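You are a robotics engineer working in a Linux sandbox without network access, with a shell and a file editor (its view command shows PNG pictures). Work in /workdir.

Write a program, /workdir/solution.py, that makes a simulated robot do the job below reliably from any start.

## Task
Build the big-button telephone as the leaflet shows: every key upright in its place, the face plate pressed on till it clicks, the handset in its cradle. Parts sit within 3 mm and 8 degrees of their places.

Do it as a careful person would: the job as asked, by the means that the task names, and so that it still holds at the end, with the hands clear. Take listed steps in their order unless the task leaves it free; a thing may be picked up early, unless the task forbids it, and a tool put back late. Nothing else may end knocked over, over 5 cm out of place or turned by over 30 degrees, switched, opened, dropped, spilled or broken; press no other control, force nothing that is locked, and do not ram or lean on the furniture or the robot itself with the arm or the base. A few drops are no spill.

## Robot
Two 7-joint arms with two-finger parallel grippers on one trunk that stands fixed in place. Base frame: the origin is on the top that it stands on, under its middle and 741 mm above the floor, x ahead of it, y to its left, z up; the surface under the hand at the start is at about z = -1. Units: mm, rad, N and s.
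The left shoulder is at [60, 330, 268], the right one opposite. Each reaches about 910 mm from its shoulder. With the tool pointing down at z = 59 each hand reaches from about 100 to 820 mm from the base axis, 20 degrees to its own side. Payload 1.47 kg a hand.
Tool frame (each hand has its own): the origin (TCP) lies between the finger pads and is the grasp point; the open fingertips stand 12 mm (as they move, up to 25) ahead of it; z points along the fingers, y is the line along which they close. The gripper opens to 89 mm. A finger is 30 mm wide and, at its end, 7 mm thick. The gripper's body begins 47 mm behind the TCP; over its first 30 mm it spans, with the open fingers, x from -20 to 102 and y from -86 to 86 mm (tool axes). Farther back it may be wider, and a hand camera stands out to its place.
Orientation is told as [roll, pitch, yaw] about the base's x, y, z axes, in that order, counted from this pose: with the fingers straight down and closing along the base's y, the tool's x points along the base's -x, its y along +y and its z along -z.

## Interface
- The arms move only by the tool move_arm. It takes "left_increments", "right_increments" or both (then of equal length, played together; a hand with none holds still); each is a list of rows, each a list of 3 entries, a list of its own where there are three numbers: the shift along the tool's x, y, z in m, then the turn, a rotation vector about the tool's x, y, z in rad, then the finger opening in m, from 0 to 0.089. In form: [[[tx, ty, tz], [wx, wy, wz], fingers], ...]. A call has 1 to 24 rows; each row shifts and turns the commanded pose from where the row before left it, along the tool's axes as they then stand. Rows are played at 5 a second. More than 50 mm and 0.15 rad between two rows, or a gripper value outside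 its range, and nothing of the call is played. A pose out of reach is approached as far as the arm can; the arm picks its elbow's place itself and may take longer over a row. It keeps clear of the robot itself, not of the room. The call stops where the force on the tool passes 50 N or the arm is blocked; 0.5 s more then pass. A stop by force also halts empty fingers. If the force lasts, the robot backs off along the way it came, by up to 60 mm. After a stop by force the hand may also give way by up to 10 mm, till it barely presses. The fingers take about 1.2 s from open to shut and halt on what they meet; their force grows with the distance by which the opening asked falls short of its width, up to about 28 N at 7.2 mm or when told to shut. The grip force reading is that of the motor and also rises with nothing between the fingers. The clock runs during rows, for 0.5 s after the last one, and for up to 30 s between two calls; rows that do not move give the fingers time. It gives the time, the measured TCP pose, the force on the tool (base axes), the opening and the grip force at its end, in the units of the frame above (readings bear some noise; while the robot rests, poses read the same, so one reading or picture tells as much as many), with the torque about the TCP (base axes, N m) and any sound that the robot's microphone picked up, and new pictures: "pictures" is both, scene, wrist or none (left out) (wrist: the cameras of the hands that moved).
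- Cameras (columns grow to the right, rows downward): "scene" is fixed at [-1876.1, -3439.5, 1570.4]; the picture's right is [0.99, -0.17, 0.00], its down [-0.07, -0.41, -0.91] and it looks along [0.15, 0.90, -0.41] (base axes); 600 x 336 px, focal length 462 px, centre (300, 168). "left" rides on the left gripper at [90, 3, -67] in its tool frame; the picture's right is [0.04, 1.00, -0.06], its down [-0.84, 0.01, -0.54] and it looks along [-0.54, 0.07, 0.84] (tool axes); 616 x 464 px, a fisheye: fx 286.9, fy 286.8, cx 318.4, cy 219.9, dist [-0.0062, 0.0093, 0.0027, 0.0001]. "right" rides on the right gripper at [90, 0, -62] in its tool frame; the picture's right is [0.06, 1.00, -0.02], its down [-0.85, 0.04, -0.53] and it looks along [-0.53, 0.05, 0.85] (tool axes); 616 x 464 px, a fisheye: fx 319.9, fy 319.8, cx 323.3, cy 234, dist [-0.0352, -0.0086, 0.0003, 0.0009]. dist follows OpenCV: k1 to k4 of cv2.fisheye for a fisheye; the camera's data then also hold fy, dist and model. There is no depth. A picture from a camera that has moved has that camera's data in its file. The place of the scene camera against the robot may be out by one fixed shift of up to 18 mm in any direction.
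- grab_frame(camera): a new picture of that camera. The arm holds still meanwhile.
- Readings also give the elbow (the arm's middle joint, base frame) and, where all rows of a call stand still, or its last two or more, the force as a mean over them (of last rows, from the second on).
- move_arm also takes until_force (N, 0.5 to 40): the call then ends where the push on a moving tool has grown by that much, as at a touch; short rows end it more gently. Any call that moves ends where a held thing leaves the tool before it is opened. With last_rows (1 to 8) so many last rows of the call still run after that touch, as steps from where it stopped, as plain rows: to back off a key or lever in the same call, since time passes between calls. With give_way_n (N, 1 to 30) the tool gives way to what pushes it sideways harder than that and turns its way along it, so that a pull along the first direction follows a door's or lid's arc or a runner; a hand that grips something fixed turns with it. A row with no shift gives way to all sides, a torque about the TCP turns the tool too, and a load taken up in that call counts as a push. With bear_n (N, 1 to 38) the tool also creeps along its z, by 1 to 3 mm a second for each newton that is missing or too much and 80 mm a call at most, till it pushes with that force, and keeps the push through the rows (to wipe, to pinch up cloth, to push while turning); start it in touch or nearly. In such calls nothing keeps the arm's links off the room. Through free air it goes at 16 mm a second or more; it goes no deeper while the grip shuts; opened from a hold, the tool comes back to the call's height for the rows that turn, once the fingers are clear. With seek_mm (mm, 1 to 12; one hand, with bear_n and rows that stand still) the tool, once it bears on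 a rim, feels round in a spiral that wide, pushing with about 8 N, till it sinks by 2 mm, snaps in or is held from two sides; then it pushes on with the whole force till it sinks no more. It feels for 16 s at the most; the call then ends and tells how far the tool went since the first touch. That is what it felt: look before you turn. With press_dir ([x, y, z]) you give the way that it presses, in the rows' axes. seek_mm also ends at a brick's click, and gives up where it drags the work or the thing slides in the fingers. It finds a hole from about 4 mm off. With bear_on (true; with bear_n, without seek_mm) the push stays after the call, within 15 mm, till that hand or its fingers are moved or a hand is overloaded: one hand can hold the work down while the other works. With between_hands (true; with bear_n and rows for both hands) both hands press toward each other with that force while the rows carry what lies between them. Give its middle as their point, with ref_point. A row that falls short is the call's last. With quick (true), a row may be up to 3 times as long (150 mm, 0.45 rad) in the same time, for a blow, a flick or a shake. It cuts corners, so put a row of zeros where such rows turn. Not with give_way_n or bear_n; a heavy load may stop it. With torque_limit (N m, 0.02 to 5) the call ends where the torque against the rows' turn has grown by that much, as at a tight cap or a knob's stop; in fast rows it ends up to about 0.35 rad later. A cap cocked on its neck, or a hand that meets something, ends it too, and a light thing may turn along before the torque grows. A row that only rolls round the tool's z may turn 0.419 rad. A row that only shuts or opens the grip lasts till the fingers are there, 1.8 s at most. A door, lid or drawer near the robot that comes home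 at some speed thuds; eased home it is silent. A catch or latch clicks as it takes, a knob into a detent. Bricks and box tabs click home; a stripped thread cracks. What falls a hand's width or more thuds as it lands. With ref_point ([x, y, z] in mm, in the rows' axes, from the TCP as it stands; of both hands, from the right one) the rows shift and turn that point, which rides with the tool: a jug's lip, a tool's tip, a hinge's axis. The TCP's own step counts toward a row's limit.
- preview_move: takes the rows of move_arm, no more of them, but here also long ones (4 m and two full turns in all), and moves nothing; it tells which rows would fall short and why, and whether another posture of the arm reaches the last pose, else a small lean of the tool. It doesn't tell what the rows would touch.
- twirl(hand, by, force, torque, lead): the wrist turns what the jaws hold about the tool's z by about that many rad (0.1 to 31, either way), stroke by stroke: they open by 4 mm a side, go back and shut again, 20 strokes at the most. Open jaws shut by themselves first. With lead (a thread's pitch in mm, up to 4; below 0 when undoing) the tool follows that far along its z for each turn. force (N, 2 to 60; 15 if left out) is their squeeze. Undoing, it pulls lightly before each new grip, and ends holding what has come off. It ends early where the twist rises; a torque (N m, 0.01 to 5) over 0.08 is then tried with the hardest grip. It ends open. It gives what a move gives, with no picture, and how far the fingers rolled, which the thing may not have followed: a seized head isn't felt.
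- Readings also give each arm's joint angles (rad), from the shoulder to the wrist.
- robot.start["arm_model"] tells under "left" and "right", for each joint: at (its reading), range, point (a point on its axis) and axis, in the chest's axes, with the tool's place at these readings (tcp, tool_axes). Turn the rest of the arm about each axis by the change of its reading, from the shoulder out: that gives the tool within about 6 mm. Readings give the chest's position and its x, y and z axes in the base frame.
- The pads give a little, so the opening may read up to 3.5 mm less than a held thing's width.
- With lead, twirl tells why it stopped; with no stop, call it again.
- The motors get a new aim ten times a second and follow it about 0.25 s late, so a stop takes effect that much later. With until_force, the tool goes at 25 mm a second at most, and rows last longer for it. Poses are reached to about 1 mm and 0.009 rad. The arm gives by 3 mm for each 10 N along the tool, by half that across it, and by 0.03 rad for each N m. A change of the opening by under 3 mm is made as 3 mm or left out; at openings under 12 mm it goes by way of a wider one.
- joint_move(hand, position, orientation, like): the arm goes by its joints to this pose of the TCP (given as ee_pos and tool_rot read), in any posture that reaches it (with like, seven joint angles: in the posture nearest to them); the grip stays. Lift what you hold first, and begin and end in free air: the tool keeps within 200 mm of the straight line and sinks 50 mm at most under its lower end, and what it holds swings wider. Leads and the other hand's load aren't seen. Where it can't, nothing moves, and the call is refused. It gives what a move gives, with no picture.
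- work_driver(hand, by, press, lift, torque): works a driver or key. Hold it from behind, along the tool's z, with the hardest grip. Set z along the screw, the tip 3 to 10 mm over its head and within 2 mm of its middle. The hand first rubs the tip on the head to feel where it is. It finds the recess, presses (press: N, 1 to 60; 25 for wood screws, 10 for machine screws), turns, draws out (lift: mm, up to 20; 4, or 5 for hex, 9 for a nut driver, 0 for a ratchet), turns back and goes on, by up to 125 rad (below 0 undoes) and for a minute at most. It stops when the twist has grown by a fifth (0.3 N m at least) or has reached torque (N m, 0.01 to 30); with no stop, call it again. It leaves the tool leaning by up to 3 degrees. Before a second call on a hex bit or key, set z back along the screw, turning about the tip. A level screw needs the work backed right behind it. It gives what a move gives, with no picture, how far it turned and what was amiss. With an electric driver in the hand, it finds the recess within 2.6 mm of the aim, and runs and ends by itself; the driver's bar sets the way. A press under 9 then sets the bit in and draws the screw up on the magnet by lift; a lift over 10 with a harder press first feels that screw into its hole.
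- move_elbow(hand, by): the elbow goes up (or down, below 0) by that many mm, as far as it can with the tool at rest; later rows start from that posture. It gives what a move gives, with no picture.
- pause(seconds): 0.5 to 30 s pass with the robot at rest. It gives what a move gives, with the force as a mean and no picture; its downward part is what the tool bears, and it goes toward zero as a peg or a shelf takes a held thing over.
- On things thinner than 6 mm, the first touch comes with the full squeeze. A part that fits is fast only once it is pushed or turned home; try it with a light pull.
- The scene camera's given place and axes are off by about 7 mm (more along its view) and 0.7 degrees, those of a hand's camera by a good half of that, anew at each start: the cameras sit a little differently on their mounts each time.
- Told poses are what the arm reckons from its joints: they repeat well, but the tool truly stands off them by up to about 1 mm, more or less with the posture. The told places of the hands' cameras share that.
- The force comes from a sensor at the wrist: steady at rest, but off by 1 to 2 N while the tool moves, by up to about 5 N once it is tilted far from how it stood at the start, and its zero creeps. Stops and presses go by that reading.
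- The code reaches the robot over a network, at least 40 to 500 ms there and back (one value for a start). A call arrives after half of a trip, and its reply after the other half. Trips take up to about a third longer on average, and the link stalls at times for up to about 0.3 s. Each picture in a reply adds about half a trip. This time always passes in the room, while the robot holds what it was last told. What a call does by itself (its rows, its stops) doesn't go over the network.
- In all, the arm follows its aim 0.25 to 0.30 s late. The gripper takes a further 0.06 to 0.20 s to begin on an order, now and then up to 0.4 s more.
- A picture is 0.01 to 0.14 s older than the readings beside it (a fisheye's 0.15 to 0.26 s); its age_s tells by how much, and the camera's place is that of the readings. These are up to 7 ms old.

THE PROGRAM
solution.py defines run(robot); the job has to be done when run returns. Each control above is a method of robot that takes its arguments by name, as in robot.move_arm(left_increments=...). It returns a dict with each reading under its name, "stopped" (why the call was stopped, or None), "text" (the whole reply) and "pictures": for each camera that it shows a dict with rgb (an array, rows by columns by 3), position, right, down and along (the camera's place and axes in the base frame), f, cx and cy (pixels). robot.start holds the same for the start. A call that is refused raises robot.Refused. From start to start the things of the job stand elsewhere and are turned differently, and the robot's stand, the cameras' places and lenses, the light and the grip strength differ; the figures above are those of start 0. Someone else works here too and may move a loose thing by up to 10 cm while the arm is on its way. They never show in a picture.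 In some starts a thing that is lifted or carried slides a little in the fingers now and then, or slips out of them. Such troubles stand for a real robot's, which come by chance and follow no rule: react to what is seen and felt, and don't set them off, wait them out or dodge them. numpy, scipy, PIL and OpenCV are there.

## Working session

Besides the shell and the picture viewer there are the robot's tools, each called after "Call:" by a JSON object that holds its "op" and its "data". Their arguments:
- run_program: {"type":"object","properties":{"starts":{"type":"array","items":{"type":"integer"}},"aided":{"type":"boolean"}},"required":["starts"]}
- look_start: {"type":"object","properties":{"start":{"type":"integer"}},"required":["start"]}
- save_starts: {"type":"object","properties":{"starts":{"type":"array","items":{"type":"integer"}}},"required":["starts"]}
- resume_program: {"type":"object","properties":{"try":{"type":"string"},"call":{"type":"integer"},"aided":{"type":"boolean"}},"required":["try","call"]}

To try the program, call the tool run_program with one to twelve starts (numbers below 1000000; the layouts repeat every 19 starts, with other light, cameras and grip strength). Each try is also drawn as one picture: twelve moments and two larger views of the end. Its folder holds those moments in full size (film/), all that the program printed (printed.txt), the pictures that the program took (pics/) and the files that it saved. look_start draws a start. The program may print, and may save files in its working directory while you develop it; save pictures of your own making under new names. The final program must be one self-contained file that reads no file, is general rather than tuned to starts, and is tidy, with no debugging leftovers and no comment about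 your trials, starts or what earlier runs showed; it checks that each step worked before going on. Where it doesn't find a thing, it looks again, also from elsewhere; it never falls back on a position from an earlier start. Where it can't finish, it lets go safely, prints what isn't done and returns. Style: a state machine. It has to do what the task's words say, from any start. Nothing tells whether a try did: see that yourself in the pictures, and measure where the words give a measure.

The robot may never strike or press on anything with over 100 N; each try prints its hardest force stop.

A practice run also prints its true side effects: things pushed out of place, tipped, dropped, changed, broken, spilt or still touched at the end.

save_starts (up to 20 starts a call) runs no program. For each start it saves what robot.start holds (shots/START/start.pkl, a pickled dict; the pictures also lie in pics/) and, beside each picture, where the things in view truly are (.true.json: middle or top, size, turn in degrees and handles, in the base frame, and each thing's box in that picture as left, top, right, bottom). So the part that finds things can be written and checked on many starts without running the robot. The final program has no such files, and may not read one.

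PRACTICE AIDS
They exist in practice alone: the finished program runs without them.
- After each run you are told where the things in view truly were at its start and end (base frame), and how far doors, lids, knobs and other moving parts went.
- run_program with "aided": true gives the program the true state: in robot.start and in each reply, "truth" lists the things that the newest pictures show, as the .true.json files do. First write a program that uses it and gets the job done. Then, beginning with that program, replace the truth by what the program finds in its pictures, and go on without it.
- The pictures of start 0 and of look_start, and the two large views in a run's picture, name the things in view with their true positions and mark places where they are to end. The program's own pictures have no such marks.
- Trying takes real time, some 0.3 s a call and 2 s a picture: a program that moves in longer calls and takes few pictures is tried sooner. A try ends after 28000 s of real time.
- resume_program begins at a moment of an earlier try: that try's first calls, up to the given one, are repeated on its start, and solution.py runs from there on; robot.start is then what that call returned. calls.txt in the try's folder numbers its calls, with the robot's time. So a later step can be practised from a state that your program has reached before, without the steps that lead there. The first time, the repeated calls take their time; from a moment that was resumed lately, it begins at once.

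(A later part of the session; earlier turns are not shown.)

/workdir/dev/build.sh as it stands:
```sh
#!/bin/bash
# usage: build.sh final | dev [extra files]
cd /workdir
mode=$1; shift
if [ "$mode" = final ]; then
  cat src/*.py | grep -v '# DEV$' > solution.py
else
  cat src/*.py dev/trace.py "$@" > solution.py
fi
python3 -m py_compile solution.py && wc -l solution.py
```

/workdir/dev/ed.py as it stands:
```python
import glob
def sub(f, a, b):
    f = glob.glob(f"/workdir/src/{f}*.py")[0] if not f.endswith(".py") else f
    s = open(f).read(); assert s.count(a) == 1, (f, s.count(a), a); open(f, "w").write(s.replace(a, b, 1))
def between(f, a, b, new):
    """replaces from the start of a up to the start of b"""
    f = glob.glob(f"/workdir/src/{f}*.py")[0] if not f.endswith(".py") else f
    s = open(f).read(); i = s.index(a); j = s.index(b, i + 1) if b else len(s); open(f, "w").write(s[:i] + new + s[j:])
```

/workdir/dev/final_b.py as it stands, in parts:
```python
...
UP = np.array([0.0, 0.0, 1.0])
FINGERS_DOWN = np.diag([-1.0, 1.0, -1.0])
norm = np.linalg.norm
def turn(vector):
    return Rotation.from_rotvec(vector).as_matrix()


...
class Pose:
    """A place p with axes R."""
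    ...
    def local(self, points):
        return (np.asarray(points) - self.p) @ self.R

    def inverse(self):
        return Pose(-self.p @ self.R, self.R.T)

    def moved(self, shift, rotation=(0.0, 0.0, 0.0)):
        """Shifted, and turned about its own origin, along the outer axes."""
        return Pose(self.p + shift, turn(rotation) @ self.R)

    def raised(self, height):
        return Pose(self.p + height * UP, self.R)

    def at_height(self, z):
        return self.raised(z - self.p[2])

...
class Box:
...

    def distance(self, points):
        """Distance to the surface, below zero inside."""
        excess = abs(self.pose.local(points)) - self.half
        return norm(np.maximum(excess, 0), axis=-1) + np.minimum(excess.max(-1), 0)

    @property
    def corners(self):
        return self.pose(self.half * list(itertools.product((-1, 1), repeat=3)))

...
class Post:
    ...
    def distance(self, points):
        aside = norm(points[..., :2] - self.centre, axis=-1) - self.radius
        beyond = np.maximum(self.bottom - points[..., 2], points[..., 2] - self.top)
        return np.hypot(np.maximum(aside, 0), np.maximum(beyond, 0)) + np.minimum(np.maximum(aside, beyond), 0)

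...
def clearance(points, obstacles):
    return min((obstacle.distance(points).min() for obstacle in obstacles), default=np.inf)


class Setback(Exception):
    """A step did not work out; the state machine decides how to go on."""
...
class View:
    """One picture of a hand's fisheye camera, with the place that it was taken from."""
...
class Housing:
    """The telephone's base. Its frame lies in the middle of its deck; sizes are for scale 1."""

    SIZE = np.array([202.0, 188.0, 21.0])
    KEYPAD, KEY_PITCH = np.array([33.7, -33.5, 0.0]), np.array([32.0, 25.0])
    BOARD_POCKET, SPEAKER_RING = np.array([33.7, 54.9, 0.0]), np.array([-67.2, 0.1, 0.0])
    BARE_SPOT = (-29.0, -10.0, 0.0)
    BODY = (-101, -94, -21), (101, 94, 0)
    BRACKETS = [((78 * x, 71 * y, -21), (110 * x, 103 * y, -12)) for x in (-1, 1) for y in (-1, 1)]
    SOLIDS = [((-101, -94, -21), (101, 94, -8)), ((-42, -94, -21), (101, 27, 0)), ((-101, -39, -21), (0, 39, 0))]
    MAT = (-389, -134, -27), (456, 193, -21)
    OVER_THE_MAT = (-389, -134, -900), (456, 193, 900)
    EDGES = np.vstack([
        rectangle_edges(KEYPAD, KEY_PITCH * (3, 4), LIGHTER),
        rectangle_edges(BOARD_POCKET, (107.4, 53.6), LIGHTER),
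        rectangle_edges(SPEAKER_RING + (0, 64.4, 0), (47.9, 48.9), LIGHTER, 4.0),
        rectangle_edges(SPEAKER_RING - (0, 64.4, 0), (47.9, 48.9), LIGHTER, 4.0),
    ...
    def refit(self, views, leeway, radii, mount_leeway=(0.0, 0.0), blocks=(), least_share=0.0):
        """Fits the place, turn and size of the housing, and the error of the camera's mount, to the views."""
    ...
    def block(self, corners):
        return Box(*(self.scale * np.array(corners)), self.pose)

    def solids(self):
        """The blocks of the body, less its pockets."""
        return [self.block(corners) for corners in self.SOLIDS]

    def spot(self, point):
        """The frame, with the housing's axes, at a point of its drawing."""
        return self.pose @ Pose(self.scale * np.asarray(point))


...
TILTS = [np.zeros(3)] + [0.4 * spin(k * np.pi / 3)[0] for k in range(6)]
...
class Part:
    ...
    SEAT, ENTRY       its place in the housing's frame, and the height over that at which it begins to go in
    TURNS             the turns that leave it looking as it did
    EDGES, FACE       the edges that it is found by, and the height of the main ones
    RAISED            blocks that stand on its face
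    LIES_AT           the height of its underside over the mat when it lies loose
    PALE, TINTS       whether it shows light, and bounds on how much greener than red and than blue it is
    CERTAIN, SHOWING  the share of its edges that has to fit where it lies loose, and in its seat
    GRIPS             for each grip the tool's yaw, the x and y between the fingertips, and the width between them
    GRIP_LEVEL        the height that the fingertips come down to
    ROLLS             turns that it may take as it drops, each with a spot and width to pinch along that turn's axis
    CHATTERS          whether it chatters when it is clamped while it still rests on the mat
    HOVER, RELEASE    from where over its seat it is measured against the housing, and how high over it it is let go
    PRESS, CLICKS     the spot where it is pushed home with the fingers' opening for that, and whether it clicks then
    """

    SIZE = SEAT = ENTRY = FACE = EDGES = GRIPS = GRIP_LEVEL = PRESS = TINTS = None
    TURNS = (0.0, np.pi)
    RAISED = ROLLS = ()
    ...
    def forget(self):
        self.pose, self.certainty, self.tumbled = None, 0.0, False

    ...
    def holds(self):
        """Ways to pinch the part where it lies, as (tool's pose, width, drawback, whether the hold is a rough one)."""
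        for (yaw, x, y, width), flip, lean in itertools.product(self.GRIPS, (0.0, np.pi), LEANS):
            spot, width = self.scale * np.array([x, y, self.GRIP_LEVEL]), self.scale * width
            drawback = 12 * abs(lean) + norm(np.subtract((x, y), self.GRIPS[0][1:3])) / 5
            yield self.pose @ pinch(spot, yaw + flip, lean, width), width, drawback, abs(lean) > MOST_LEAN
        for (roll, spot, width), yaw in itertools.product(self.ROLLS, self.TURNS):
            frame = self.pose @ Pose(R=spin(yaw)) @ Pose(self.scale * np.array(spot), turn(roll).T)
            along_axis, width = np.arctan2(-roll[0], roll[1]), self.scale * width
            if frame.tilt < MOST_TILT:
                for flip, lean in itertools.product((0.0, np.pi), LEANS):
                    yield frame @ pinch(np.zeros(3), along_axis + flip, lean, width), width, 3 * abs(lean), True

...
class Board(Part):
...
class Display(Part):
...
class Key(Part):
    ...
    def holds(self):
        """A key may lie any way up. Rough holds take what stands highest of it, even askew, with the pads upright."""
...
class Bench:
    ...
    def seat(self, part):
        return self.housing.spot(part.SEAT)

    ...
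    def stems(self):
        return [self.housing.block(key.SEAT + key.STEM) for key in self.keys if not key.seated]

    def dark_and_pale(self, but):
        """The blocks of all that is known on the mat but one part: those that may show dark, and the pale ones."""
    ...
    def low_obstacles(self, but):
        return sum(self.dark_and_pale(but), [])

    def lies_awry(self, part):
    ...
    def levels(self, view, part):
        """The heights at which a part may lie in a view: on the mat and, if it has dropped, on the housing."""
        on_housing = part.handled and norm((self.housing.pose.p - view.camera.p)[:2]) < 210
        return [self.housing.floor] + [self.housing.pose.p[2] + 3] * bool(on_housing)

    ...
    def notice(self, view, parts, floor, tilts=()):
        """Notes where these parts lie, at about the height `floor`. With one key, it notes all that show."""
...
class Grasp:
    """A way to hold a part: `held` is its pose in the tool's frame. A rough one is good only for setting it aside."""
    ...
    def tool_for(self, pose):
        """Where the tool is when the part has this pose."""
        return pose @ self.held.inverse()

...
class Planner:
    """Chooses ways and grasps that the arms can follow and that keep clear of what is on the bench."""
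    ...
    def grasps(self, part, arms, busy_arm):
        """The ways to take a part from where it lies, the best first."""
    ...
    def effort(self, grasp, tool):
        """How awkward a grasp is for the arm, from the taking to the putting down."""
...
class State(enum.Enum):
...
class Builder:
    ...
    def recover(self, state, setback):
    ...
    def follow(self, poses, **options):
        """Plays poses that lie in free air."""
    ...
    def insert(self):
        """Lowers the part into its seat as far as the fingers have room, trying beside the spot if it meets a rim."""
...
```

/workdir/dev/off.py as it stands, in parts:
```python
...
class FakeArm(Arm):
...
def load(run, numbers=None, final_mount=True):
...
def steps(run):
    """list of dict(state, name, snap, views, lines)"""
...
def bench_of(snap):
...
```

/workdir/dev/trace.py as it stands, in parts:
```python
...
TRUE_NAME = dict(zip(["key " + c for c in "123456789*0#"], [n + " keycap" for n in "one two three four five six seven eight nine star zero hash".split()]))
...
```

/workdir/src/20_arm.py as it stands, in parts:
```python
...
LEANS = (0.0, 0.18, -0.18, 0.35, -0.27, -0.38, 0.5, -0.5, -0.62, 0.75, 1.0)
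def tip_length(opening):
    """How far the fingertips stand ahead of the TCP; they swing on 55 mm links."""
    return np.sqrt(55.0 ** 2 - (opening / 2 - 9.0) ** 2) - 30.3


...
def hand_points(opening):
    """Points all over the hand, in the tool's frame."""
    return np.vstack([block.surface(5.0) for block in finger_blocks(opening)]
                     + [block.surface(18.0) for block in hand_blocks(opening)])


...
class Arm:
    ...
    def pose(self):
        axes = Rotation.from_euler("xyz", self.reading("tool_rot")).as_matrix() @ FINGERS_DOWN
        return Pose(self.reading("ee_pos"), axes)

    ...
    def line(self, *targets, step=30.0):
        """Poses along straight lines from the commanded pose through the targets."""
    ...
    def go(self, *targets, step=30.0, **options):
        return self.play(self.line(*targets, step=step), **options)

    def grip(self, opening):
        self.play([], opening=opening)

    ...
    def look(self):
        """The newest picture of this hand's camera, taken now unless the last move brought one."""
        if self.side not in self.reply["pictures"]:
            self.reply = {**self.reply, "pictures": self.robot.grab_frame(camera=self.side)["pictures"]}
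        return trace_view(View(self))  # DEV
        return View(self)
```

View /workdir/runs/044_start8002/film.png

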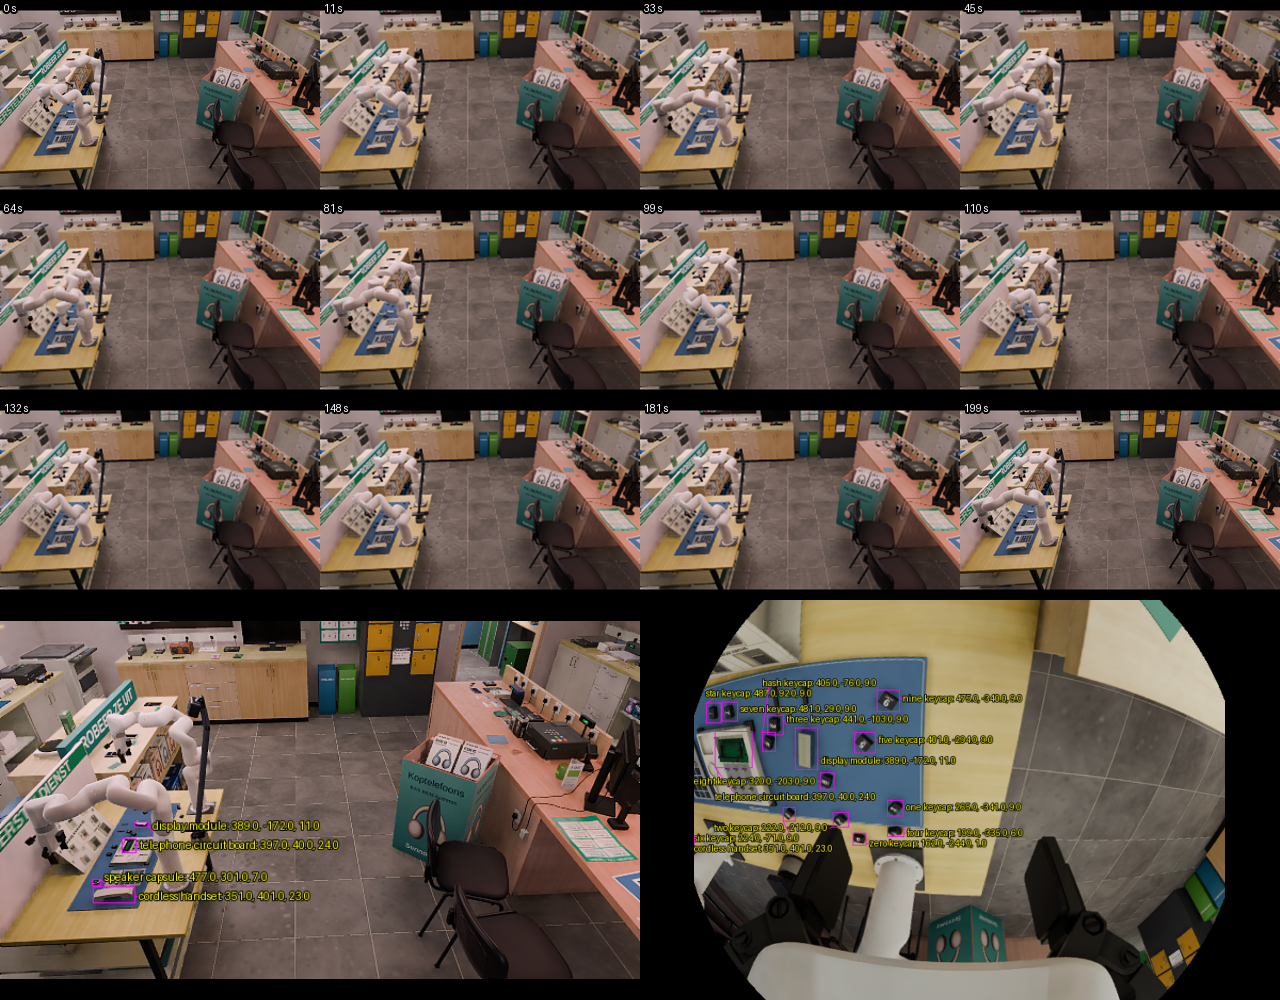

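```bash
cd /workdir && python3 - <<'E'
import cv2,numpy as np
d='runs/044_start8002/pics/'
ims=[cv2.imread(d+n+'_left.png') for n in ('069','072')]
cv2.imwrite('view/a.png',cv2.resize(np.hstack(ims),None,fx=1.2,fy=1.2,interpolation=cv2.INTER_CUBIC))
E
cat runs/044_start8002/pics/072_left.json | head -40 | tr -d '\n '; echo; cat dev/drops_big.py; cat dev/t_plan.py | head -50
```

```text
{"position":[435.0,40.5,227.6],"right":[0.1442,0.9871,-0.0692],"down":[0.9649,-0.1248,0.231],"along":[0.2194,-0.1001,-0.9705],"f":284.2,"cx":294.8,"cy":231.0,"fy":284.1,"dist":[-0.0303,0.0039,0.0028,0.0],"model":"fisheye","age_s":0.21}

# practice drops of the large parts, several each
DROPS = collections.Counter(); RNG = [None]; TIMES = 3; SKIP_KEYS = True; FORCED = True; GIVE_UP = 45; BASE = {}
def HOOK(b, state):
    RNG[0] = rng = RNG[0] or np.random.default_rng(int(abs(b.robot.start["pictures"]["left"]["f"]) * 1000))
    p = b.part
    if SKIP_KEYS and state is State.CHOOSE and len(b.bench.parts) > 5:
        b.bench.all = list(b.bench.parts); b.bench.parts = [q for q in b.bench.parts if q not in b.bench.keys] + b.bench.keys
    if p in b.bench.keys: return State.WITHDRAW if SKIP_KEYS else state
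    if state is State.ALIGN and DROPS[p] < TIMES + (FORCED and p.name in ("speaker", "display", "handset")):
        DROPS[p] += 1; H = b.bench.housing; arm = b.arm; g = b.grasp; kind = rng.choice(5, p=[.25, .35, 0, .2, .2]) if DROPS[p] <= TIMES else 5
        b.setbacks[p] = b.steps[p] = 0; p.least_certainty = p.CERTAIN; p.failed_grasps = []
        yaws = b.planner.placings(g, arm.twist_now())
        if not yaws: return state
        T = g.tool_for(H.spot(p.SEAT * (1, 1, 0) + p.HOVER) @ Pose(R=spin(yaws[0][1])))
        if kind == 5:
            way = arm.line(arm.aim.raised(45), arm.aim.raised(45) @ Pose(R=turn((0, 1.5, 0) if p.name == "speaker" else (rng.choice([-1.1, 1.1]), 0, 0))))
            way += [way[-1]] * 3; at = len(way) - 1
        else:
            way = b.planner.route(arm, T, g.points())
            if not way: return state
            if kind == 4:
                low = g.tool_for(b.bench.seat(p) @ Pose(R=spin(yaws[0][1]))); aim, arm.aim = arm.aim, T
                more = arm.line(low.at_height(T.p[2]), low.raised(p.ENTRY + 4), step=12.0); arm.aim = aim; way += more
                at = len(way) - 1 - rng.integers(len(more))
            else:
                over = [i for i, q in enumerate(way) if (abs(H.pose.local(q(g.held.p))[:2]) < 115 + p.size.max() / 4).all()] or [len(way) - 1]
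                at = len(way) - 1 if kind > 1 else max(0, over[-1] - rng.integers(0, 3)) if kind == 0 else rng.choice(over)
        way = way[:at + 2]
        if len(way) > 8: b.follow(way[:-8])
        rows = arm.rows(way[-8:])
        for r in rows[-(len(way) - at):]: r[2] = min(g.width + (30 if kind == 5 else 8), 89) / 1000
        arm.reply = b.robot.move_arm(**{arm.side + "_increments": rows}); arm.aim = arm.pose; arm.opening = rows[-1][2] * 1000
        b.last_seen = arm.pose(g.held.p); arm.go(arm.aim.raised(35)); arm.grip(0.)
        arm.look(); t = TRUTH.get(TRUE_NAME[p.name]); print("    DROP", kind, p.name, b.last_seen.round(), "->", b.bench.seat(p).local(np.array(t["centre"])).round(), "tilt", t["tilt"])
        state = b.recover(state, Setback("practice drop"))
        if t["tilt"] > GIVE_UP:
            c = np.array(t["centre"])
            for off in ((0, 0, 225), (40, 30, 170), (-50, -20, 140)): b.look_at(c, np.array(off, float))
            print("SKIPPED", p.name, TRUTH.get(TRUE_NAME[p.name])["tilt"]); p.seated = True; return State.CHOOSE
        return state
    if p and not b.holding and (state is State.WITHDRAW or b.setbacks[p] > 6 or b.steps[p] > 60) and not p.seated:
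        print("GAVE UP", p.name); p.seated = True; return State.CHOOSE
    return state
_snap = snapshot
def snapshot(b, state):
    keep = b.bench.parts; b.bench.parts = getattr(b.bench, "all", keep)
    try: return _snap(b, state)
    finally: b.bench.parts = keep
"""grasps for every part at its true start pose"""
import sys; sys.path.insert(0, "/workdir/dev")
from off import *
for run in sys.argv[1:]:
    S = steps(run); B, _ = bench_of(S[0]["snap"]); T = pickle.load(open(f"/workdir/runs/{run}/w008.pkl", "rb"))["truth"]
    T = {**pickle.load(open(f"/workdir/runs/{run}/end.pkl", "rb"))["truth"], **T}
    arms = [FakeArm("left"), FakeArm("right")]
    for a, s in zip(arms, S[0]["snap"]["arms"]): a.twist_now = lambda: 0.0; a.camera_in_tool = Pose(*s[3])
    for p in B.parts: p.pose = true_pose(T[TRUE_NAME[p.name]]).raised(-p.size[2] / 2)
    P = Planner(B)
    for p in B.parts:
        t0 = time.time(); G = list(itertools.islice(P.grasps(p, arms, arms[0]), 8))
        if not G or abs(G[0].lean) > .1 or G[0].rough:
            print(run, p.name, p.pose, "%.1fs" % (time.time() - t0))
            for g in G: print("    ", g.arm.side[0], "lean %.2f rough %d w %.1f open %d twist %d views %d left %.2f" % (g.lean, g.rough, g.width, g.opening, np.degrees(g.arm.twist(g.tool_for(p.pose))), len(list(P.viewpoints(g))), (g.resting_tool @ g.held).tilt), g.tool_for(p.pose))
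        p.seated = True
```

View /workdir/view/a.png

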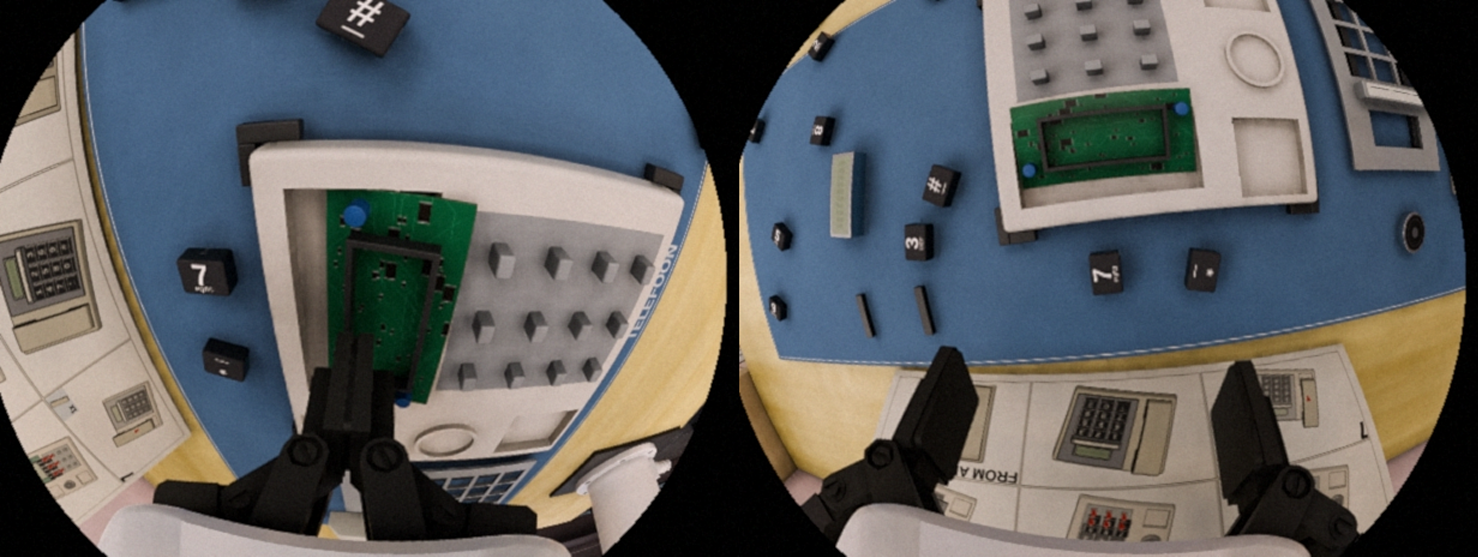

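```bash
cd /workdir && cat dev/off.py
```

```text
"""offline loading of the library and saved views"""
import glob, pickle, os, sys, time
_src = "".join(open(f).read() for f in sorted(glob.glob("/workdir/src/*.py")))
open("/tmp/lib_all.py", "w").write(_src)
exec(compile(_src, "/tmp/lib_all.py", "exec"))
np.set_printoptions(precision=2, suppress=True, linewidth=220)
def trace(*a): print("   ", *a)
def trace_view(v): return v
class FakeArm(Arm):
    def __init__(self, side):
        self.side = side; self.mount_error = Pose(); self.outward = 1 if side == "left" else -1
        self.shoulder = np.array([60., 330 * self.outward, 268.])
    pose = None; width = None
def load(run, numbers=None, final_mount=True):
    if not os.path.isdir(run): run = glob.glob(f"/workdir/runs/{run}")[0]
    arms = {s: FakeArm(s) for s in ("left", "right")}; views = {}
    for f in sorted(glob.glob(run + "/w*.pkl")):
        if numbers is not None and min(numbers) > 8 and int(f[-7:-4]) not in numbers: continue
        n = int(f[-7:-4]); d = pickle.load(open(f, "rb")); a = arms[d["side"]]
        a.mount_error = Pose(*d["mount"])
        if numbers is not None and n not in numbers: continue
        pic = dict(d["picture"], rgb=cv2.imdecode(d["png"], 1))
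        a.reply = {"pictures": {a.side: pic}}; a.pose = Pose(*d["tool"]); a.width = d["width"]
        v = View(a); v.truth = d["truth"]; v.raw = pic["rgb"]; v.number = n; v.time = d["time"]; views[n] = v
        a.camera_in_tool = a.pose.inverse() @ v.told
    return views
def save(name, rgb): cv2.imwrite("/workdir/view/" + name, np.clip(rgb, 0, 255).astype(np.uint8)[..., ::-1] if rgb.ndim == 3 else np.clip(rgb, 0, 255).astype(np.uint8))
def tile(ims, cols, labels=None):
    h = max(i.shape[0] for i in ims); w = max(i.shape[1] for i in ims); rows = -(-len(ims) // cols)
    out = np.zeros((rows * h, cols * w, 3), np.uint8)
    for k, i in enumerate(ims):
        i = np.ascontiguousarray(np.clip(i if i.ndim == 3 else np.dstack([i] * 3), 0, 255).astype(np.uint8))
        if labels is not None: cv2.putText(i, str(labels[k]), (3, 14), 0, .5, (255, 60, 60), 1, cv2.LINE_AA)
        out[k // cols * h:k // cols * h + i.shape[0], k % cols * w:k % cols * w + i.shape[1]] = i
    return out
def crop(v, point, half, zoom, marks=()):
    c = v.project(np.array(point, float)); M = np.array([[zoom, 0, zoom * (half - c[0])], [0, zoom, zoom * (half - c[1])]])
    im = cv2.warpAffine(v.raw, M, (int(2 * half * zoom),) * 2, flags=cv2.INTER_CUBIC)
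    for k, pts in enumerate(marks):
        for p in v.project(np.asarray(pts, float).reshape(-1, 3)) @ M[:, :2].T + M[:, 2]:
            cv2.circle(im, tuple((p * 16).astype(int).tolist()), 16, [(255, 0, 0), (255, 255, 0), (0, 255, 255), (255, 0, 255)][k % 4], -1, cv2.LINE_AA, 4)
    return im
def true_pose(t): return Pose(t["centre"], spin(np.radians(t["yaw"])))
def ruled(v, P, hx, hy, sp, s=1.0, gain=1.0, every=10):
    """rectified picture in frame P (y up) with nominal-scale ticks"""
    im = np.ascontiguousarray(np.clip(v.colours(plane_grid(P, hx * s, hy * s, sp * s))[::-1] * gain, 0, 255).astype(np.uint8))
    h, w = im.shape[:2]
    for x in range(-int(hx // every) * every, int(hx) + 1, every):
        for y in range(-int(hy // every) * every, int(hy) + 1, every):
            cv2.circle(im, (int(round((w - 1) / 2 + x / sp)), int(round((h - 1) / 2 - y / sp))), 2 if x % 50 == 0 and y % 50 == 0 else 1, (255, 255, 0) if x == 0 or y == 0 else (255, 0, 0), -1)
    return im
TRUE_NAME = dict(zip(["key " + c for c in "123456789*0#"], [n + " keycap" for n in "one two three four five six seven eight nine star zero hash".split()]))
TRUE_NAME.update({"circuit board": "telephone circuit board", "speaker": "speaker capsule", "display": "display module", "face plate": "face plate", "handset": "cordless handset"})
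def steps(run):
    """list of dict(state, name, snap, views, lines)"""
    d = glob.glob(f"/workdir/runs/{run}")[0]; out = []
    snaps = [eval(l.replace("np.float64", "").replace("np.True_", "True").replace("np.False_", "False"))[1] for l in open(d + "/states.txt")]; cur = None
    for l in open(d + "/log.txt"):
        if l.startswith("## ") and not l.startswith("## survey"):
            w = l.split(); cur = dict(state=w[1], name=" ".join(w[2:-5]), snap=snaps[len(out)], views=[], lines=[]); out.append(cur)
        elif cur is not None:
            if l.startswith("      view"): cur["views"].append(int(l.split()[1]))
            cur["lines"].append(l.rstrip())
    return out
_benches = {}
def bench_of(snap):
    s = snap["housing"][1]
    if s not in _benches:
        B = _benches[s] = Bench([FakeArm("left"), FakeArm("right")]); B.housing = Housing(Pose(), s); B.lay_out()
        h = np.array(snap["leaflet"][1]); B.leaflet = Box(-h, h, Pose(*snap["leaflet"][0])); B.fixtures.append(B.leaflet)
    B = _benches[s]; B.housing.pose = Pose(*snap["housing"][0])
    for p, (pose, c, seated) in zip(B.parts, snap["parts"]): p.pose, p.certainty, p.seated = pose and Pose(*pose), c, seated
    return B, (B.parts[snap["part"]] if snap["part"] is not None else None)
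```

```bash
cd /workdir && export OMP_NUM_THREADS=1 OPENBLAS_NUM_THREADS=1; cat >> dev/off.py <<'E'
def pic_view(path, arm=None, width=89.0):
    """a View from a picture of a final-build run"""
    import json
    side = "left" if "left" in os.path.basename(path) else "right"; a = arm or FakeArm(side)
    pic = json.load(open(path[:-4] + ".json")); pic["rgb"] = cv2.imread(path)[..., ::-1].copy()
    first = json.load(open(os.path.dirname(path) + f"/000_{side}.json"))
    cam = lambda j: Pose(j["position"], Rotation.from_matrix(np.column_stack([j["right"], j["down"], j["along"]])).as_matrix())
    in_tool = Pose((90, 0, -64), FINGERS_DOWN.T @ cam(first).R)
    a.reply = {"pictures": {side: pic}}; a.pose = cam(pic) @ in_tool.inverse(); a.width = width; a.camera_in_tool = in_tool
    v = View(a); v.raw = pic["rgb"]; return v
E
cat > dev/t_board.py <<'E'
import sys; sys.path.insert(0, "/workdir/dev")
from off import *
S = steps("043_start7261"); B, _ = bench_of(S[0]["snap"])
v = pic_view("runs/044_start8002/pics/072_left.png")
print(B.housing.refit([v], (10,10,10,.1,1e-5), (10,6,4,2)), B.housing.pose)
p = B.parts[0]; p.forget(); p.handled = True
for level in B.levels(v, p):
    if not p.pose: B.notice(v, [p], level, TILTS)
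print(p.pose, B.seat(p).inverse() @ p.pose)
arms = [FakeArm("left"), FakeArm("right")]
for a, s in zip(arms, S[0]["snap"]["arms"]): a.twist_now = lambda: 0.0; a.camera_in_tool = Pose(*s[3])
P = Planner(B)
G = list(itertools.islice(P.grasps(p, arms, arms[0]), 8)); print(len(G))
for g in G: print(g.arm.side, "lean %.2f w %.1f open %d" % (g.lean, g.width, g.opening), g.tool_for(p.pose))
for tool, width, cost, rough in list(p.holds())[:1] + list(p.holds())[11:12]:
    for a in arms:
        g = Grasp(a, p, tool.inverse() @ p.pose, width, rough)
        print(a.side, tool, P.effort(g, tool), [(o, round(clearance(tool(hand_points(o)), [B.housing.block(Housing.BODY)]), 1), round(clearance(tool(hand_points(o)), B.stems()), 1), round(clearance(tool(hand_points(o)), B.fixtures), 1)) for o in (34, 41, 45, 50)])
E
python3 dev/t_board.py
```

```text
0.9583333333333334 <off.Pose object at 0x7fa883c543b0>
    note circuit board <off.Pose object at 0x7fa883c55610> 0.95
<off.Pose object at 0x7fa883c55610> <off.Pose object at 0x7fa8860867b0>
0
left <off.Pose object at 0x7fa883c54e90> 0.9025303849267413 [(34, np.float64(-9.2), np.float64(12.4), np.float64(98.1)), (41, np.float64(-9.4), np.float64(9.5), np.float64(96.6)), (45, np.float64(-9.4), np.float64(8.1), np.float64(95.8)), (50, np.float64(-9.3), np.float64(7.0), np.float64(94.8))]
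right <off.Pose object at 0x7fa883c54e90> 0.33541780235022134 [(34, np.float64(-9.2), np.float64(12.4), np.float64(98.1)), (41, np.float64(-9.4), np.float64(9.5), np.float64(96.6)), (45, np.float64(-9.4), np.float64(8.1), np.float64(95.8)), (50, np.float64(-9.3), np.float64(7.0), np.float64(94.8))]
left <off.Pose object at 0x7fa883c57b30> 0.4298875939565946 [(34, np.float64(-9.2), np.float64(12.4), np.float64(98.0)), (41, np.float64(-9.4), np.float64(9.5), np.float64(96.6)), (45, np.float64(-9.4), np.float64(8.1), np.float64(95.7)), (50, np.float64(-9.3), np.float64(7.0), np.float64(94.8))]
right <off.Pose object at 0x7fa883c57b30> 0.9611129621688491 [(34, np.float64(-9.2), np.float64(12.4), np.float64(98.0)), (41, np.float64(-9.4), np.float64(9.5), np.float64(96.6)), (45, np.float64(-9.4), np.float64(8.1), np.float64(95.7)), (50, np.float64(-9.3), np.float64(7.0), np.float64(94.8))]
```

```bash
cd /workdir && export OMP_NUM_THREADS=1 OPENBLAS_NUM_THREADS=1; cp -r src /tmp/src_b; grep -n "low_obstacles\|grip_depth\|SOLIDS\|solids()" src/*.py | cut -c1-170; cat >> dev/off.py <<'E'
def _pose_repr(self):
    x, y, z = self.p
    return f"({x:.1f}, {y:.1f}, {z:.1f}) yaw {np.degrees(self.yaw):.1f} tilt {np.degrees(self.tilt):.1f}"
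Pose.__repr__ = _pose_repr
E
PYTHONPATH=dev python3 - <<'E'
from ed import *
sub("40",'''    BRACKETS = [''','''    POCKETS = [((-20, 28.1, -11.4), (87.4, 81.7, 99))] + [((-91, 40 * y, -7.7), (-43, 89 * y, 99)) for y in (-1, 1)]
    BRACKETS = [''')
sub("40",'''    def solids(self):
        """The blocks of the body, less its pockets."""
''','''    def distance(self, points):
        """Distance to the surface of the body with its pockets, below zero inside."""
        hollows = [-self.block(corners).distance(points) for corners in self.POCKETS]
        return np.max([self.block(self.BODY).distance(points), *hollows], axis=0)

    def solids(self):
        """The main blocks of the body, between its pockets."""
''')
sub("50",'''        return sum(self.dark_and_pale(but), [])
''','''        dark, (_, *pale_parts) = self.dark_and_pale(but)
        return [self.housing, *dark, *pale_parts]
''')
E
sed -i 's/\[B.housing.block(Housing.BODY)\]/[B.housing]/' dev/t_board.py; python3 dev/t_board.py | sed 's/np.float64//g'
```

```text
src/40_housing.py:14:    SOLIDS = [((-101, -94, -21), (101, 94, -8)), ((-42, -94, -21), (101, 27, 0)), ((-101, -39, -21), (0, 39, 0))]
src/40_housing.py:72:        return [self.block(corners) for corners in self.SOLIDS]
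src/45_parts.py:39:        self.grip_depth = self.size[2] - scale * self.GRIP_LEVEL
src/50_bench.py:87:        if pose.tilt > MOST_TILT and clearance(pose(part.size * UP / 2), self.housing.solids()) < part.size[2] / 3:
src/50_bench.py:120:    def low_obstacles(self, but):
src/50_bench.py:142:        solids = dark + pale[1:] + self.housing.solids() + [self.housing.block(Housing.MAT)]
src/60_pilot.py:147:        near = [block for block in self.bench.low_obstacles(part) if block.distance(pose.p) < 170]
src/60_pilot.py:168:        above = tool.raised(grasp.part.grip_depth + 14)
src/60_pilot.py:219:        obstacles, radius = self.bench.low_obstacles(part) + self.bench.fixtures, norm(part.size[:2]) / 2
src/70_machine.py:305:            way = self.planner.route(arm, tool.raised(part.grip_depth + 14), hand_points(grasp.opening))
src/70_machine.py:323:            if arm.pose.p[2] - tool.p[2] > part.grip_depth - 3.5:
src/70_machine.py:439:        self.follow(arm.line(start.moved((self.part.grip_depth + 5) * away), step=8.0))
0.9583333333333334 (349.6, 73.9, 26.0) yaw -90.9 tilt 0.0
    note circuit board (395.4, 38.2, 19.5) yaw -92.0 tilt 13.7 0.95
(395.4, 38.2, 19.5) yaw -92.0 tilt 13.7 (0.1, -10.4, 5.3) yaw -1.2 tilt 13.7
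8
left lean -0.00 w 33.7 open 41 (401.9, 38.4, 46.1) yaw -84.1 tilt 166.3
left lean 0.00 w 33.7 open 41 (401.9, 38.4, 46.1) yaw 95.9 tilt 166.3
right lean 0.00 w 33.7 open 41 (401.9, 38.4, 46.1) yaw 95.9 tilt 166.3
right lean -0.00 w 33.7 open 41 (401.9, 38.4, 46.1) yaw -84.1 tilt 166.3
left lean 0.18 w 33.7 open 41 (402.5, 40.1, 48.3) yaw -13.1 tilt 162.4
left lean -0.18 w 33.7 open 41 (402.5, 40.1, 48.3) yaw 166.9 tilt 162.4
left lean -0.18 w 33.7 open 41 (402.4, 36.8, 48.4) yaw -160.8 tilt 163.5
left lean 0.18 w 33.7 open 41 (402.4, 36.8, 48.4) yaw 19.2 tilt 163.5
left (401.9, 38.4, 46.1) yaw 95.9 tilt 166.3 0.9025303849267413 [(34, (1.3), (12.4), (98.1)), (41, (1.4), (9.5), (96.6)), (45, (-0.4), (8.1), (95.8)), (50, (-3.0), (7.0), (94.8))]
right (401.9, 38.4, 46.1) yaw 95.9 tilt 166.3 0.33541780235022134 [(34, (1.3), (12.4), (98.1)), (41, (1.4), (9.5), (96.6)), (45, (-0.4), (8.1), (95.8)), (50, (-3.0), (7.0), (94.8))]
left (401.9, 38.4, 46.1) yaw -84.1 tilt 166.3 0.4298875939565946 [(34, (1.3), (12.4), (98.0)), (41, (1.4), (9.5), (96.6)), (45, (-0.4), (8.1), (95.7)), (50, (-3.0), (7.0), (94.8))]
right (401.9, 38.4, 46.1) yaw -84.1 tilt 166.3 0.9611129621688491 [(34, (1.3), (12.4), (98.0)), (41, (1.4), (9.5), (96.6)), (45, (-0.4), (8.1), (95.7)), (50, (-3.0), (7.0), (94.8))]
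```

```bash
cd /workdir && export OMP_NUM_THREADS=1 OPENBLAS_NUM_THREADS=1; cat > dev/t_pockets.py <<'E'
import sys; sys.path.insert(0, "/workdir/dev")
from off import *
S = steps("043_start7281"); B, _ = bench_of(S[0]["snap"]); H = B.housing
arms = [FakeArm("left"), FakeArm("right")]
for a, s in zip(arms, S[0]["snap"]["arms"]): a.twist_now = lambda: 0.0; a.camera_in_tool = Pose(*s[3])
P = Planner(B)
def test(p, label, spot, rot):
    p.handled = True; p.pose = H.spot(spot) @ Pose(R=turn(rot)); t = time.time()
    g = next(P.grasps(p, arms, arms[0]), None)
    if not g: return print(p.name, label, "NONE %.1fs" % (time.time() - t))
    T = g.tool_for(p.pose); room = clearance(T(hand_points(g.opening)), B.low_obstacles(p))
    print(p.name, label, "lean %.2f gap %.0f room %.1f tip over underside %.1f  %.1fs" % (g.lean, g.opening - g.width, room, p.pose.local(T(tip_length(g.width) * UP))[2], time.time() - t))
board, speaker, display = B.parts[:3]
for d in (3, 10, 20, -3, -10, -20):
    a = np.arcsin(11.4 / (52 - abs(d))); test(board, f"y{d}", Board.SEAT + (0, d, 25.85 * np.sin(a)), (a * np.sign(d), 0, 0))
for d in (4, 25, -4, -25):
    a = np.arcsin(11.4 / (106 - abs(d))); test(board, f"x{d}", Board.SEAT + (d, 0.9, 53 * np.sin(a)), (0, -a * np.sign(d), 0))
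test(board, "seat turned", Board.SEAT + (0, 0.9, 0), (0, 0, np.pi))
board.seated = True
for y in (64.4, -64.4):
    for d in ((0, 0), (6.5, 0), (6.5, 6.5)): test(speaker, f"cradle {d}", (-67.2 + d[0], y + d[1], -7.7), (0, 0, 0))
test(speaker, "frame", Display.SEAT + (0, 4, 4.5), (0.27, 0, 0)); test(speaker, "frame", Display.SEAT + (15, -4, 4.5), (-0.27, 0, 0))
speaker.seated = True
for d in (12, -12): test(display, f"cradle x{d}", (-67.2 + d, 64.4 + 8, -2.5), (0, -0.16 * np.sign(d), 0))
for d in (4, 10, -4, -10):
    a = np.arcsin(8.3 / (27 - abs(d))); test(display, f"frame y{d}", Display.SEAT + (0, d, 13.4 * np.sin(a)), (a * np.sign(d), 0, 0))
test(display, "frame side", Display.SEAT + (0, 8.6, 13.4), (np.pi / 2, 0, 0)); test(display, "frame face down", Display.SEAT + (0, 0, 17.3), (np.pi, 0, 0))
E
python3 dev/t_pockets.py
```

```text
circuit board y3 lean -0.50 gap 7 room 0.7 tip over underside 10.3  0.4s
circuit board y10 lean -0.00 gap 7 room 0.6 tip over underside 3.1  0.1s
circuit board y20 lean -0.00 gap 16 room 2.3 tip over underside 3.1  0.0s
circuit board y-3 lean -0.50 gap 7 room 0.7 tip over underside 10.3  0.4s
circuit board y-10 lean 0.00 gap 7 room 0.6 tip over underside 3.1  0.1s
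circuit board y-20 lean 0.00 gap 16 room 2.3 tip over underside 3.1  0.0s
circuit board x4 lean -0.18 gap 16 room 0.7 tip over underside 5.8  0.1s
circuit board x25 lean -0.18 gap 16 room 2.5 tip over underside 5.8  0.1s
circuit board x-4 lean 0.18 gap 16 room 0.7 tip over underside 5.8  0.1s
circuit board x-25 lean 0.18 gap 16 room 2.5 tip over underside 5.8  0.1s
circuit board seat turned lean 0.00 gap 7 room -1.0 tip over underside 3.1  0.5s
speaker cradle (0, 0) lean 0.00 gap 16 room -1.4 tip over underside 4.3  3.2s
speaker cradle (6.5, 0) lean 0.00 gap 16 room -1.4 tip over underside 4.3  3.2s
speaker cradle (6.5, 6.5) lean 0.00 gap 11 room -0.3 tip over underside 4.3  3.1s
speaker cradle (0, 0) lean 0.00 gap 16 room -1.4 tip over underside 4.3  3.3s
speaker cradle (6.5, 0) lean 0.00 gap 16 room -1.4 tip over underside 4.3  3.4s
speaker cradle (6.5, 6.5) lean 0.00 gap 16 room -1.4 tip over underside 4.3  3.3s
speaker frame lean -0.18 gap 16 room 2.8 tip over underside 7.0  1.1s
speaker frame lean 0.18 gap 16 room 2.8 tip over underside 7.0  1.1s
display cradle x12 lean -0.00 gap 16 room 5.4 tip over underside 9.2  0.0s
display cradle x-12 lean 0.00 gap 16 room 5.4 tip over underside 9.2  0.0s
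display frame y4 lean 0.35 gap 11 room 0.5 tip over underside 14.3  0.9s
display frame y10 lean -0.00 gap 11 room -2.1 tip over underside 9.2  1.5s
display frame y-4 lean 0.35 gap 11 room 0.5 tip over underside 14.3  0.9s
display frame y-10 lean 0.00 gap 11 room -2.1 tip over underside 9.2  1.5s
display frame side lean 1.30 gap 16 room 6.2 tip over underside 6.6  0.3s
display frame face down lean 2.52 gap 16 room 4.3 tip over underside 2.9  1.6s
```

```bash
cd /workdir && export OMP_NUM_THREADS=1 OPENBLAS_NUM_THREADS=1; PYTHONPATH=dev python3 - <<'E'
from ed import *
sub("45",'''        for (yaw, x, y, width), flip, lean in itertools.product(self.GRIPS, (0.0, np.pi), LEANS):
            spot, width = self.scale * np.array([x, y, self.GRIP_LEVEL]), self.scale * width
            drawback = 12 * abs(lean) + norm(np.subtract((x, y), self.GRIPS[0][1:3])) / 5
''','''        rises = (0.0, 3.0) if self.handled else (0.0,)
        for (yaw, x, y, width), flip, lean, rise in itertools.product(self.GRIPS, (0.0, np.pi), LEANS, rises):
            spot, width = self.scale * np.array([x, y, self.GRIP_LEVEL + rise]), self.scale * width
            drawback = (12 + 8 * rise) * abs(lean) + 1.8 * rise + norm(np.subtract((x, y), self.GRIPS[0][1:3])) / 5
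''')
sub("45","the height that the fingertips come down to\n","the height that the fingertips come down to; less far if it has dropped into a hollow\n")
E
python3 dev/t_pockets.py; cat > dev/drops_board.py <<'E'

# practice drops of board, speaker and display beside their seats and into the pockets
DROPS = collections.Counter(); RNG = [None]
def HOOK(b, state):
    RNG[0] = rng = RNG[0] or np.random.default_rng(int(abs(b.robot.start["pictures"]["left"]["f"]) * 1000))
    p = b.part
    if p in b.bench.keys: return State.WITHDRAW
    if state is State.INSERT and DROPS[p] < {"circuit board": 4, "speaker": 2, "display": 3}[p.name]:
        DROPS[p] += 1; H = b.bench.housing; arm = b.arm; g = b.grasp
        b.setbacks[p] = b.steps[p] = 0; p.least_certainty = p.CERTAIN; p.failed_grasps = []
        off = np.array([rng.normal(0, 1 if DROPS[p] < 3 else 8), rng.choice([-1, 1]) * rng.uniform(2, 14), 0])
        if p.name == "speaker": off = np.r_[rng.normal(0, 4, 2), 0] + [(0, 64, 0), (0, -64, 0), (101, 55, 0), (62, 55, 0)][rng.integers(2) + 2 * (DROPS[p] - 1)]
        T = b.target.at_height(arm.aim.p[2]).moved(H.pose.R @ off, (0, 0, rng.normal(0, .03)))
        b.follow(arm.line(T, T.raised(-rng.uniform(0, 12))))
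        arm.grip(g.width + 8)
        b.last_seen = arm.pose(g.held.p); arm.go(arm.aim.raised(35)); arm.grip(0.)
        arm.look(); t = TRUTH.get(TRUE_NAME[p.name]); print("    DROP", p.name, off.round(), "->", b.bench.seat(p).local(np.array(t["centre"])).round(), "tilt", t["tilt"])
        return b.recover(State.ALIGN, Setback("practice drop"))
    if p and not b.holding and (state is State.WITHDRAW or b.setbacks[p] > 7 or b.steps[p] > 60) and not p.seated:
        print("GAVE UP", p.name); p.seated = True; return State.CHOOSE
    return state
E
dev/build.sh dev dev/drops_board.py
```

```text
circuit board y3 lean 0.00 gap 7 room 0.9 tip over underside 6.0  0.2s
circuit board y10 lean -0.00 gap 7 room 0.6 tip over underside 3.1  0.1s
circuit board y20 lean -0.00 gap 16 room 2.3 tip over underside 3.1  0.0s
circuit board y-3 lean -0.00 gap 7 room 0.9 tip over underside 6.0  0.2s
circuit board y-10 lean 0.00 gap 7 room 0.6 tip over underside 3.1  0.1s
circuit board y-20 lean 0.00 gap 16 room 2.3 tip over underside 3.1  0.0s
circuit board x4 lean -0.18 gap 16 room 0.7 tip over underside 5.8  0.2s
circuit board x25 lean -0.18 gap 16 room 2.5 tip over underside 5.8  0.1s
circuit board x-4 lean 0.18 gap 16 room 0.7 tip over underside 5.8  0.2s
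circuit board x-25 lean 0.18 gap 16 room 2.5 tip over underside 5.8  0.1s
circuit board seat turned lean 0.00 gap 7 room -1.0 tip over underside 3.1  0.8s
speaker cradle (0, 0) lean 0.00 gap 16 room 1.5 tip over underside 7.2  1.7s
speaker cradle (6.5, 0) lean 0.00 gap 16 room 1.5 tip over underside 7.2  1.7s
speaker cradle (6.5, 6.5) lean 0.00 gap 16 room 1.5 tip over underside 7.2  1.7s
speaker cradle (0, 0) lean 0.00 gap 16 room 1.5 tip over underside 7.2  1.9s
speaker cradle (6.5, 0) lean 0.00 gap 16 room 1.5 tip over underside 7.2  1.8s
speaker cradle (6.5, 6.5) lean 0.00 gap 16 room 1.5 tip over underside 7.2  1.7s
speaker frame lean -0.18 gap 16 room 2.8 tip over underside 7.0  1.1s
speaker frame lean 0.18 gap 16 room 2.8 tip over underside 7.0  1.1s
display cradle x12 lean -0.00 gap 16 room 5.4 tip over underside 9.2  0.0s
display cradle x-12 lean 0.00 gap 16 room 5.4 tip over underside 9.2  0.0s
display frame y4 lean 0.00 gap 7 room 2.3 tip over underside 12.1  0.5s
display frame y10 lean -0.00 gap 11 room -2.1 tip over underside 9.2  2.8s
display frame y-4 lean -0.00 gap 7 room 2.3 tip over underside 12.1  0.5s
display frame y-10 lean 0.00 gap 11 room -2.1 tip over underside 9.2  2.9s
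display frame side lean 1.30 gap 16 room 6.2 tip over underside 6.6  0.4s
display frame face down lean 2.52 gap 16 room 4.3 tip over underside 2.9  2.2s
2246 solution.py
```

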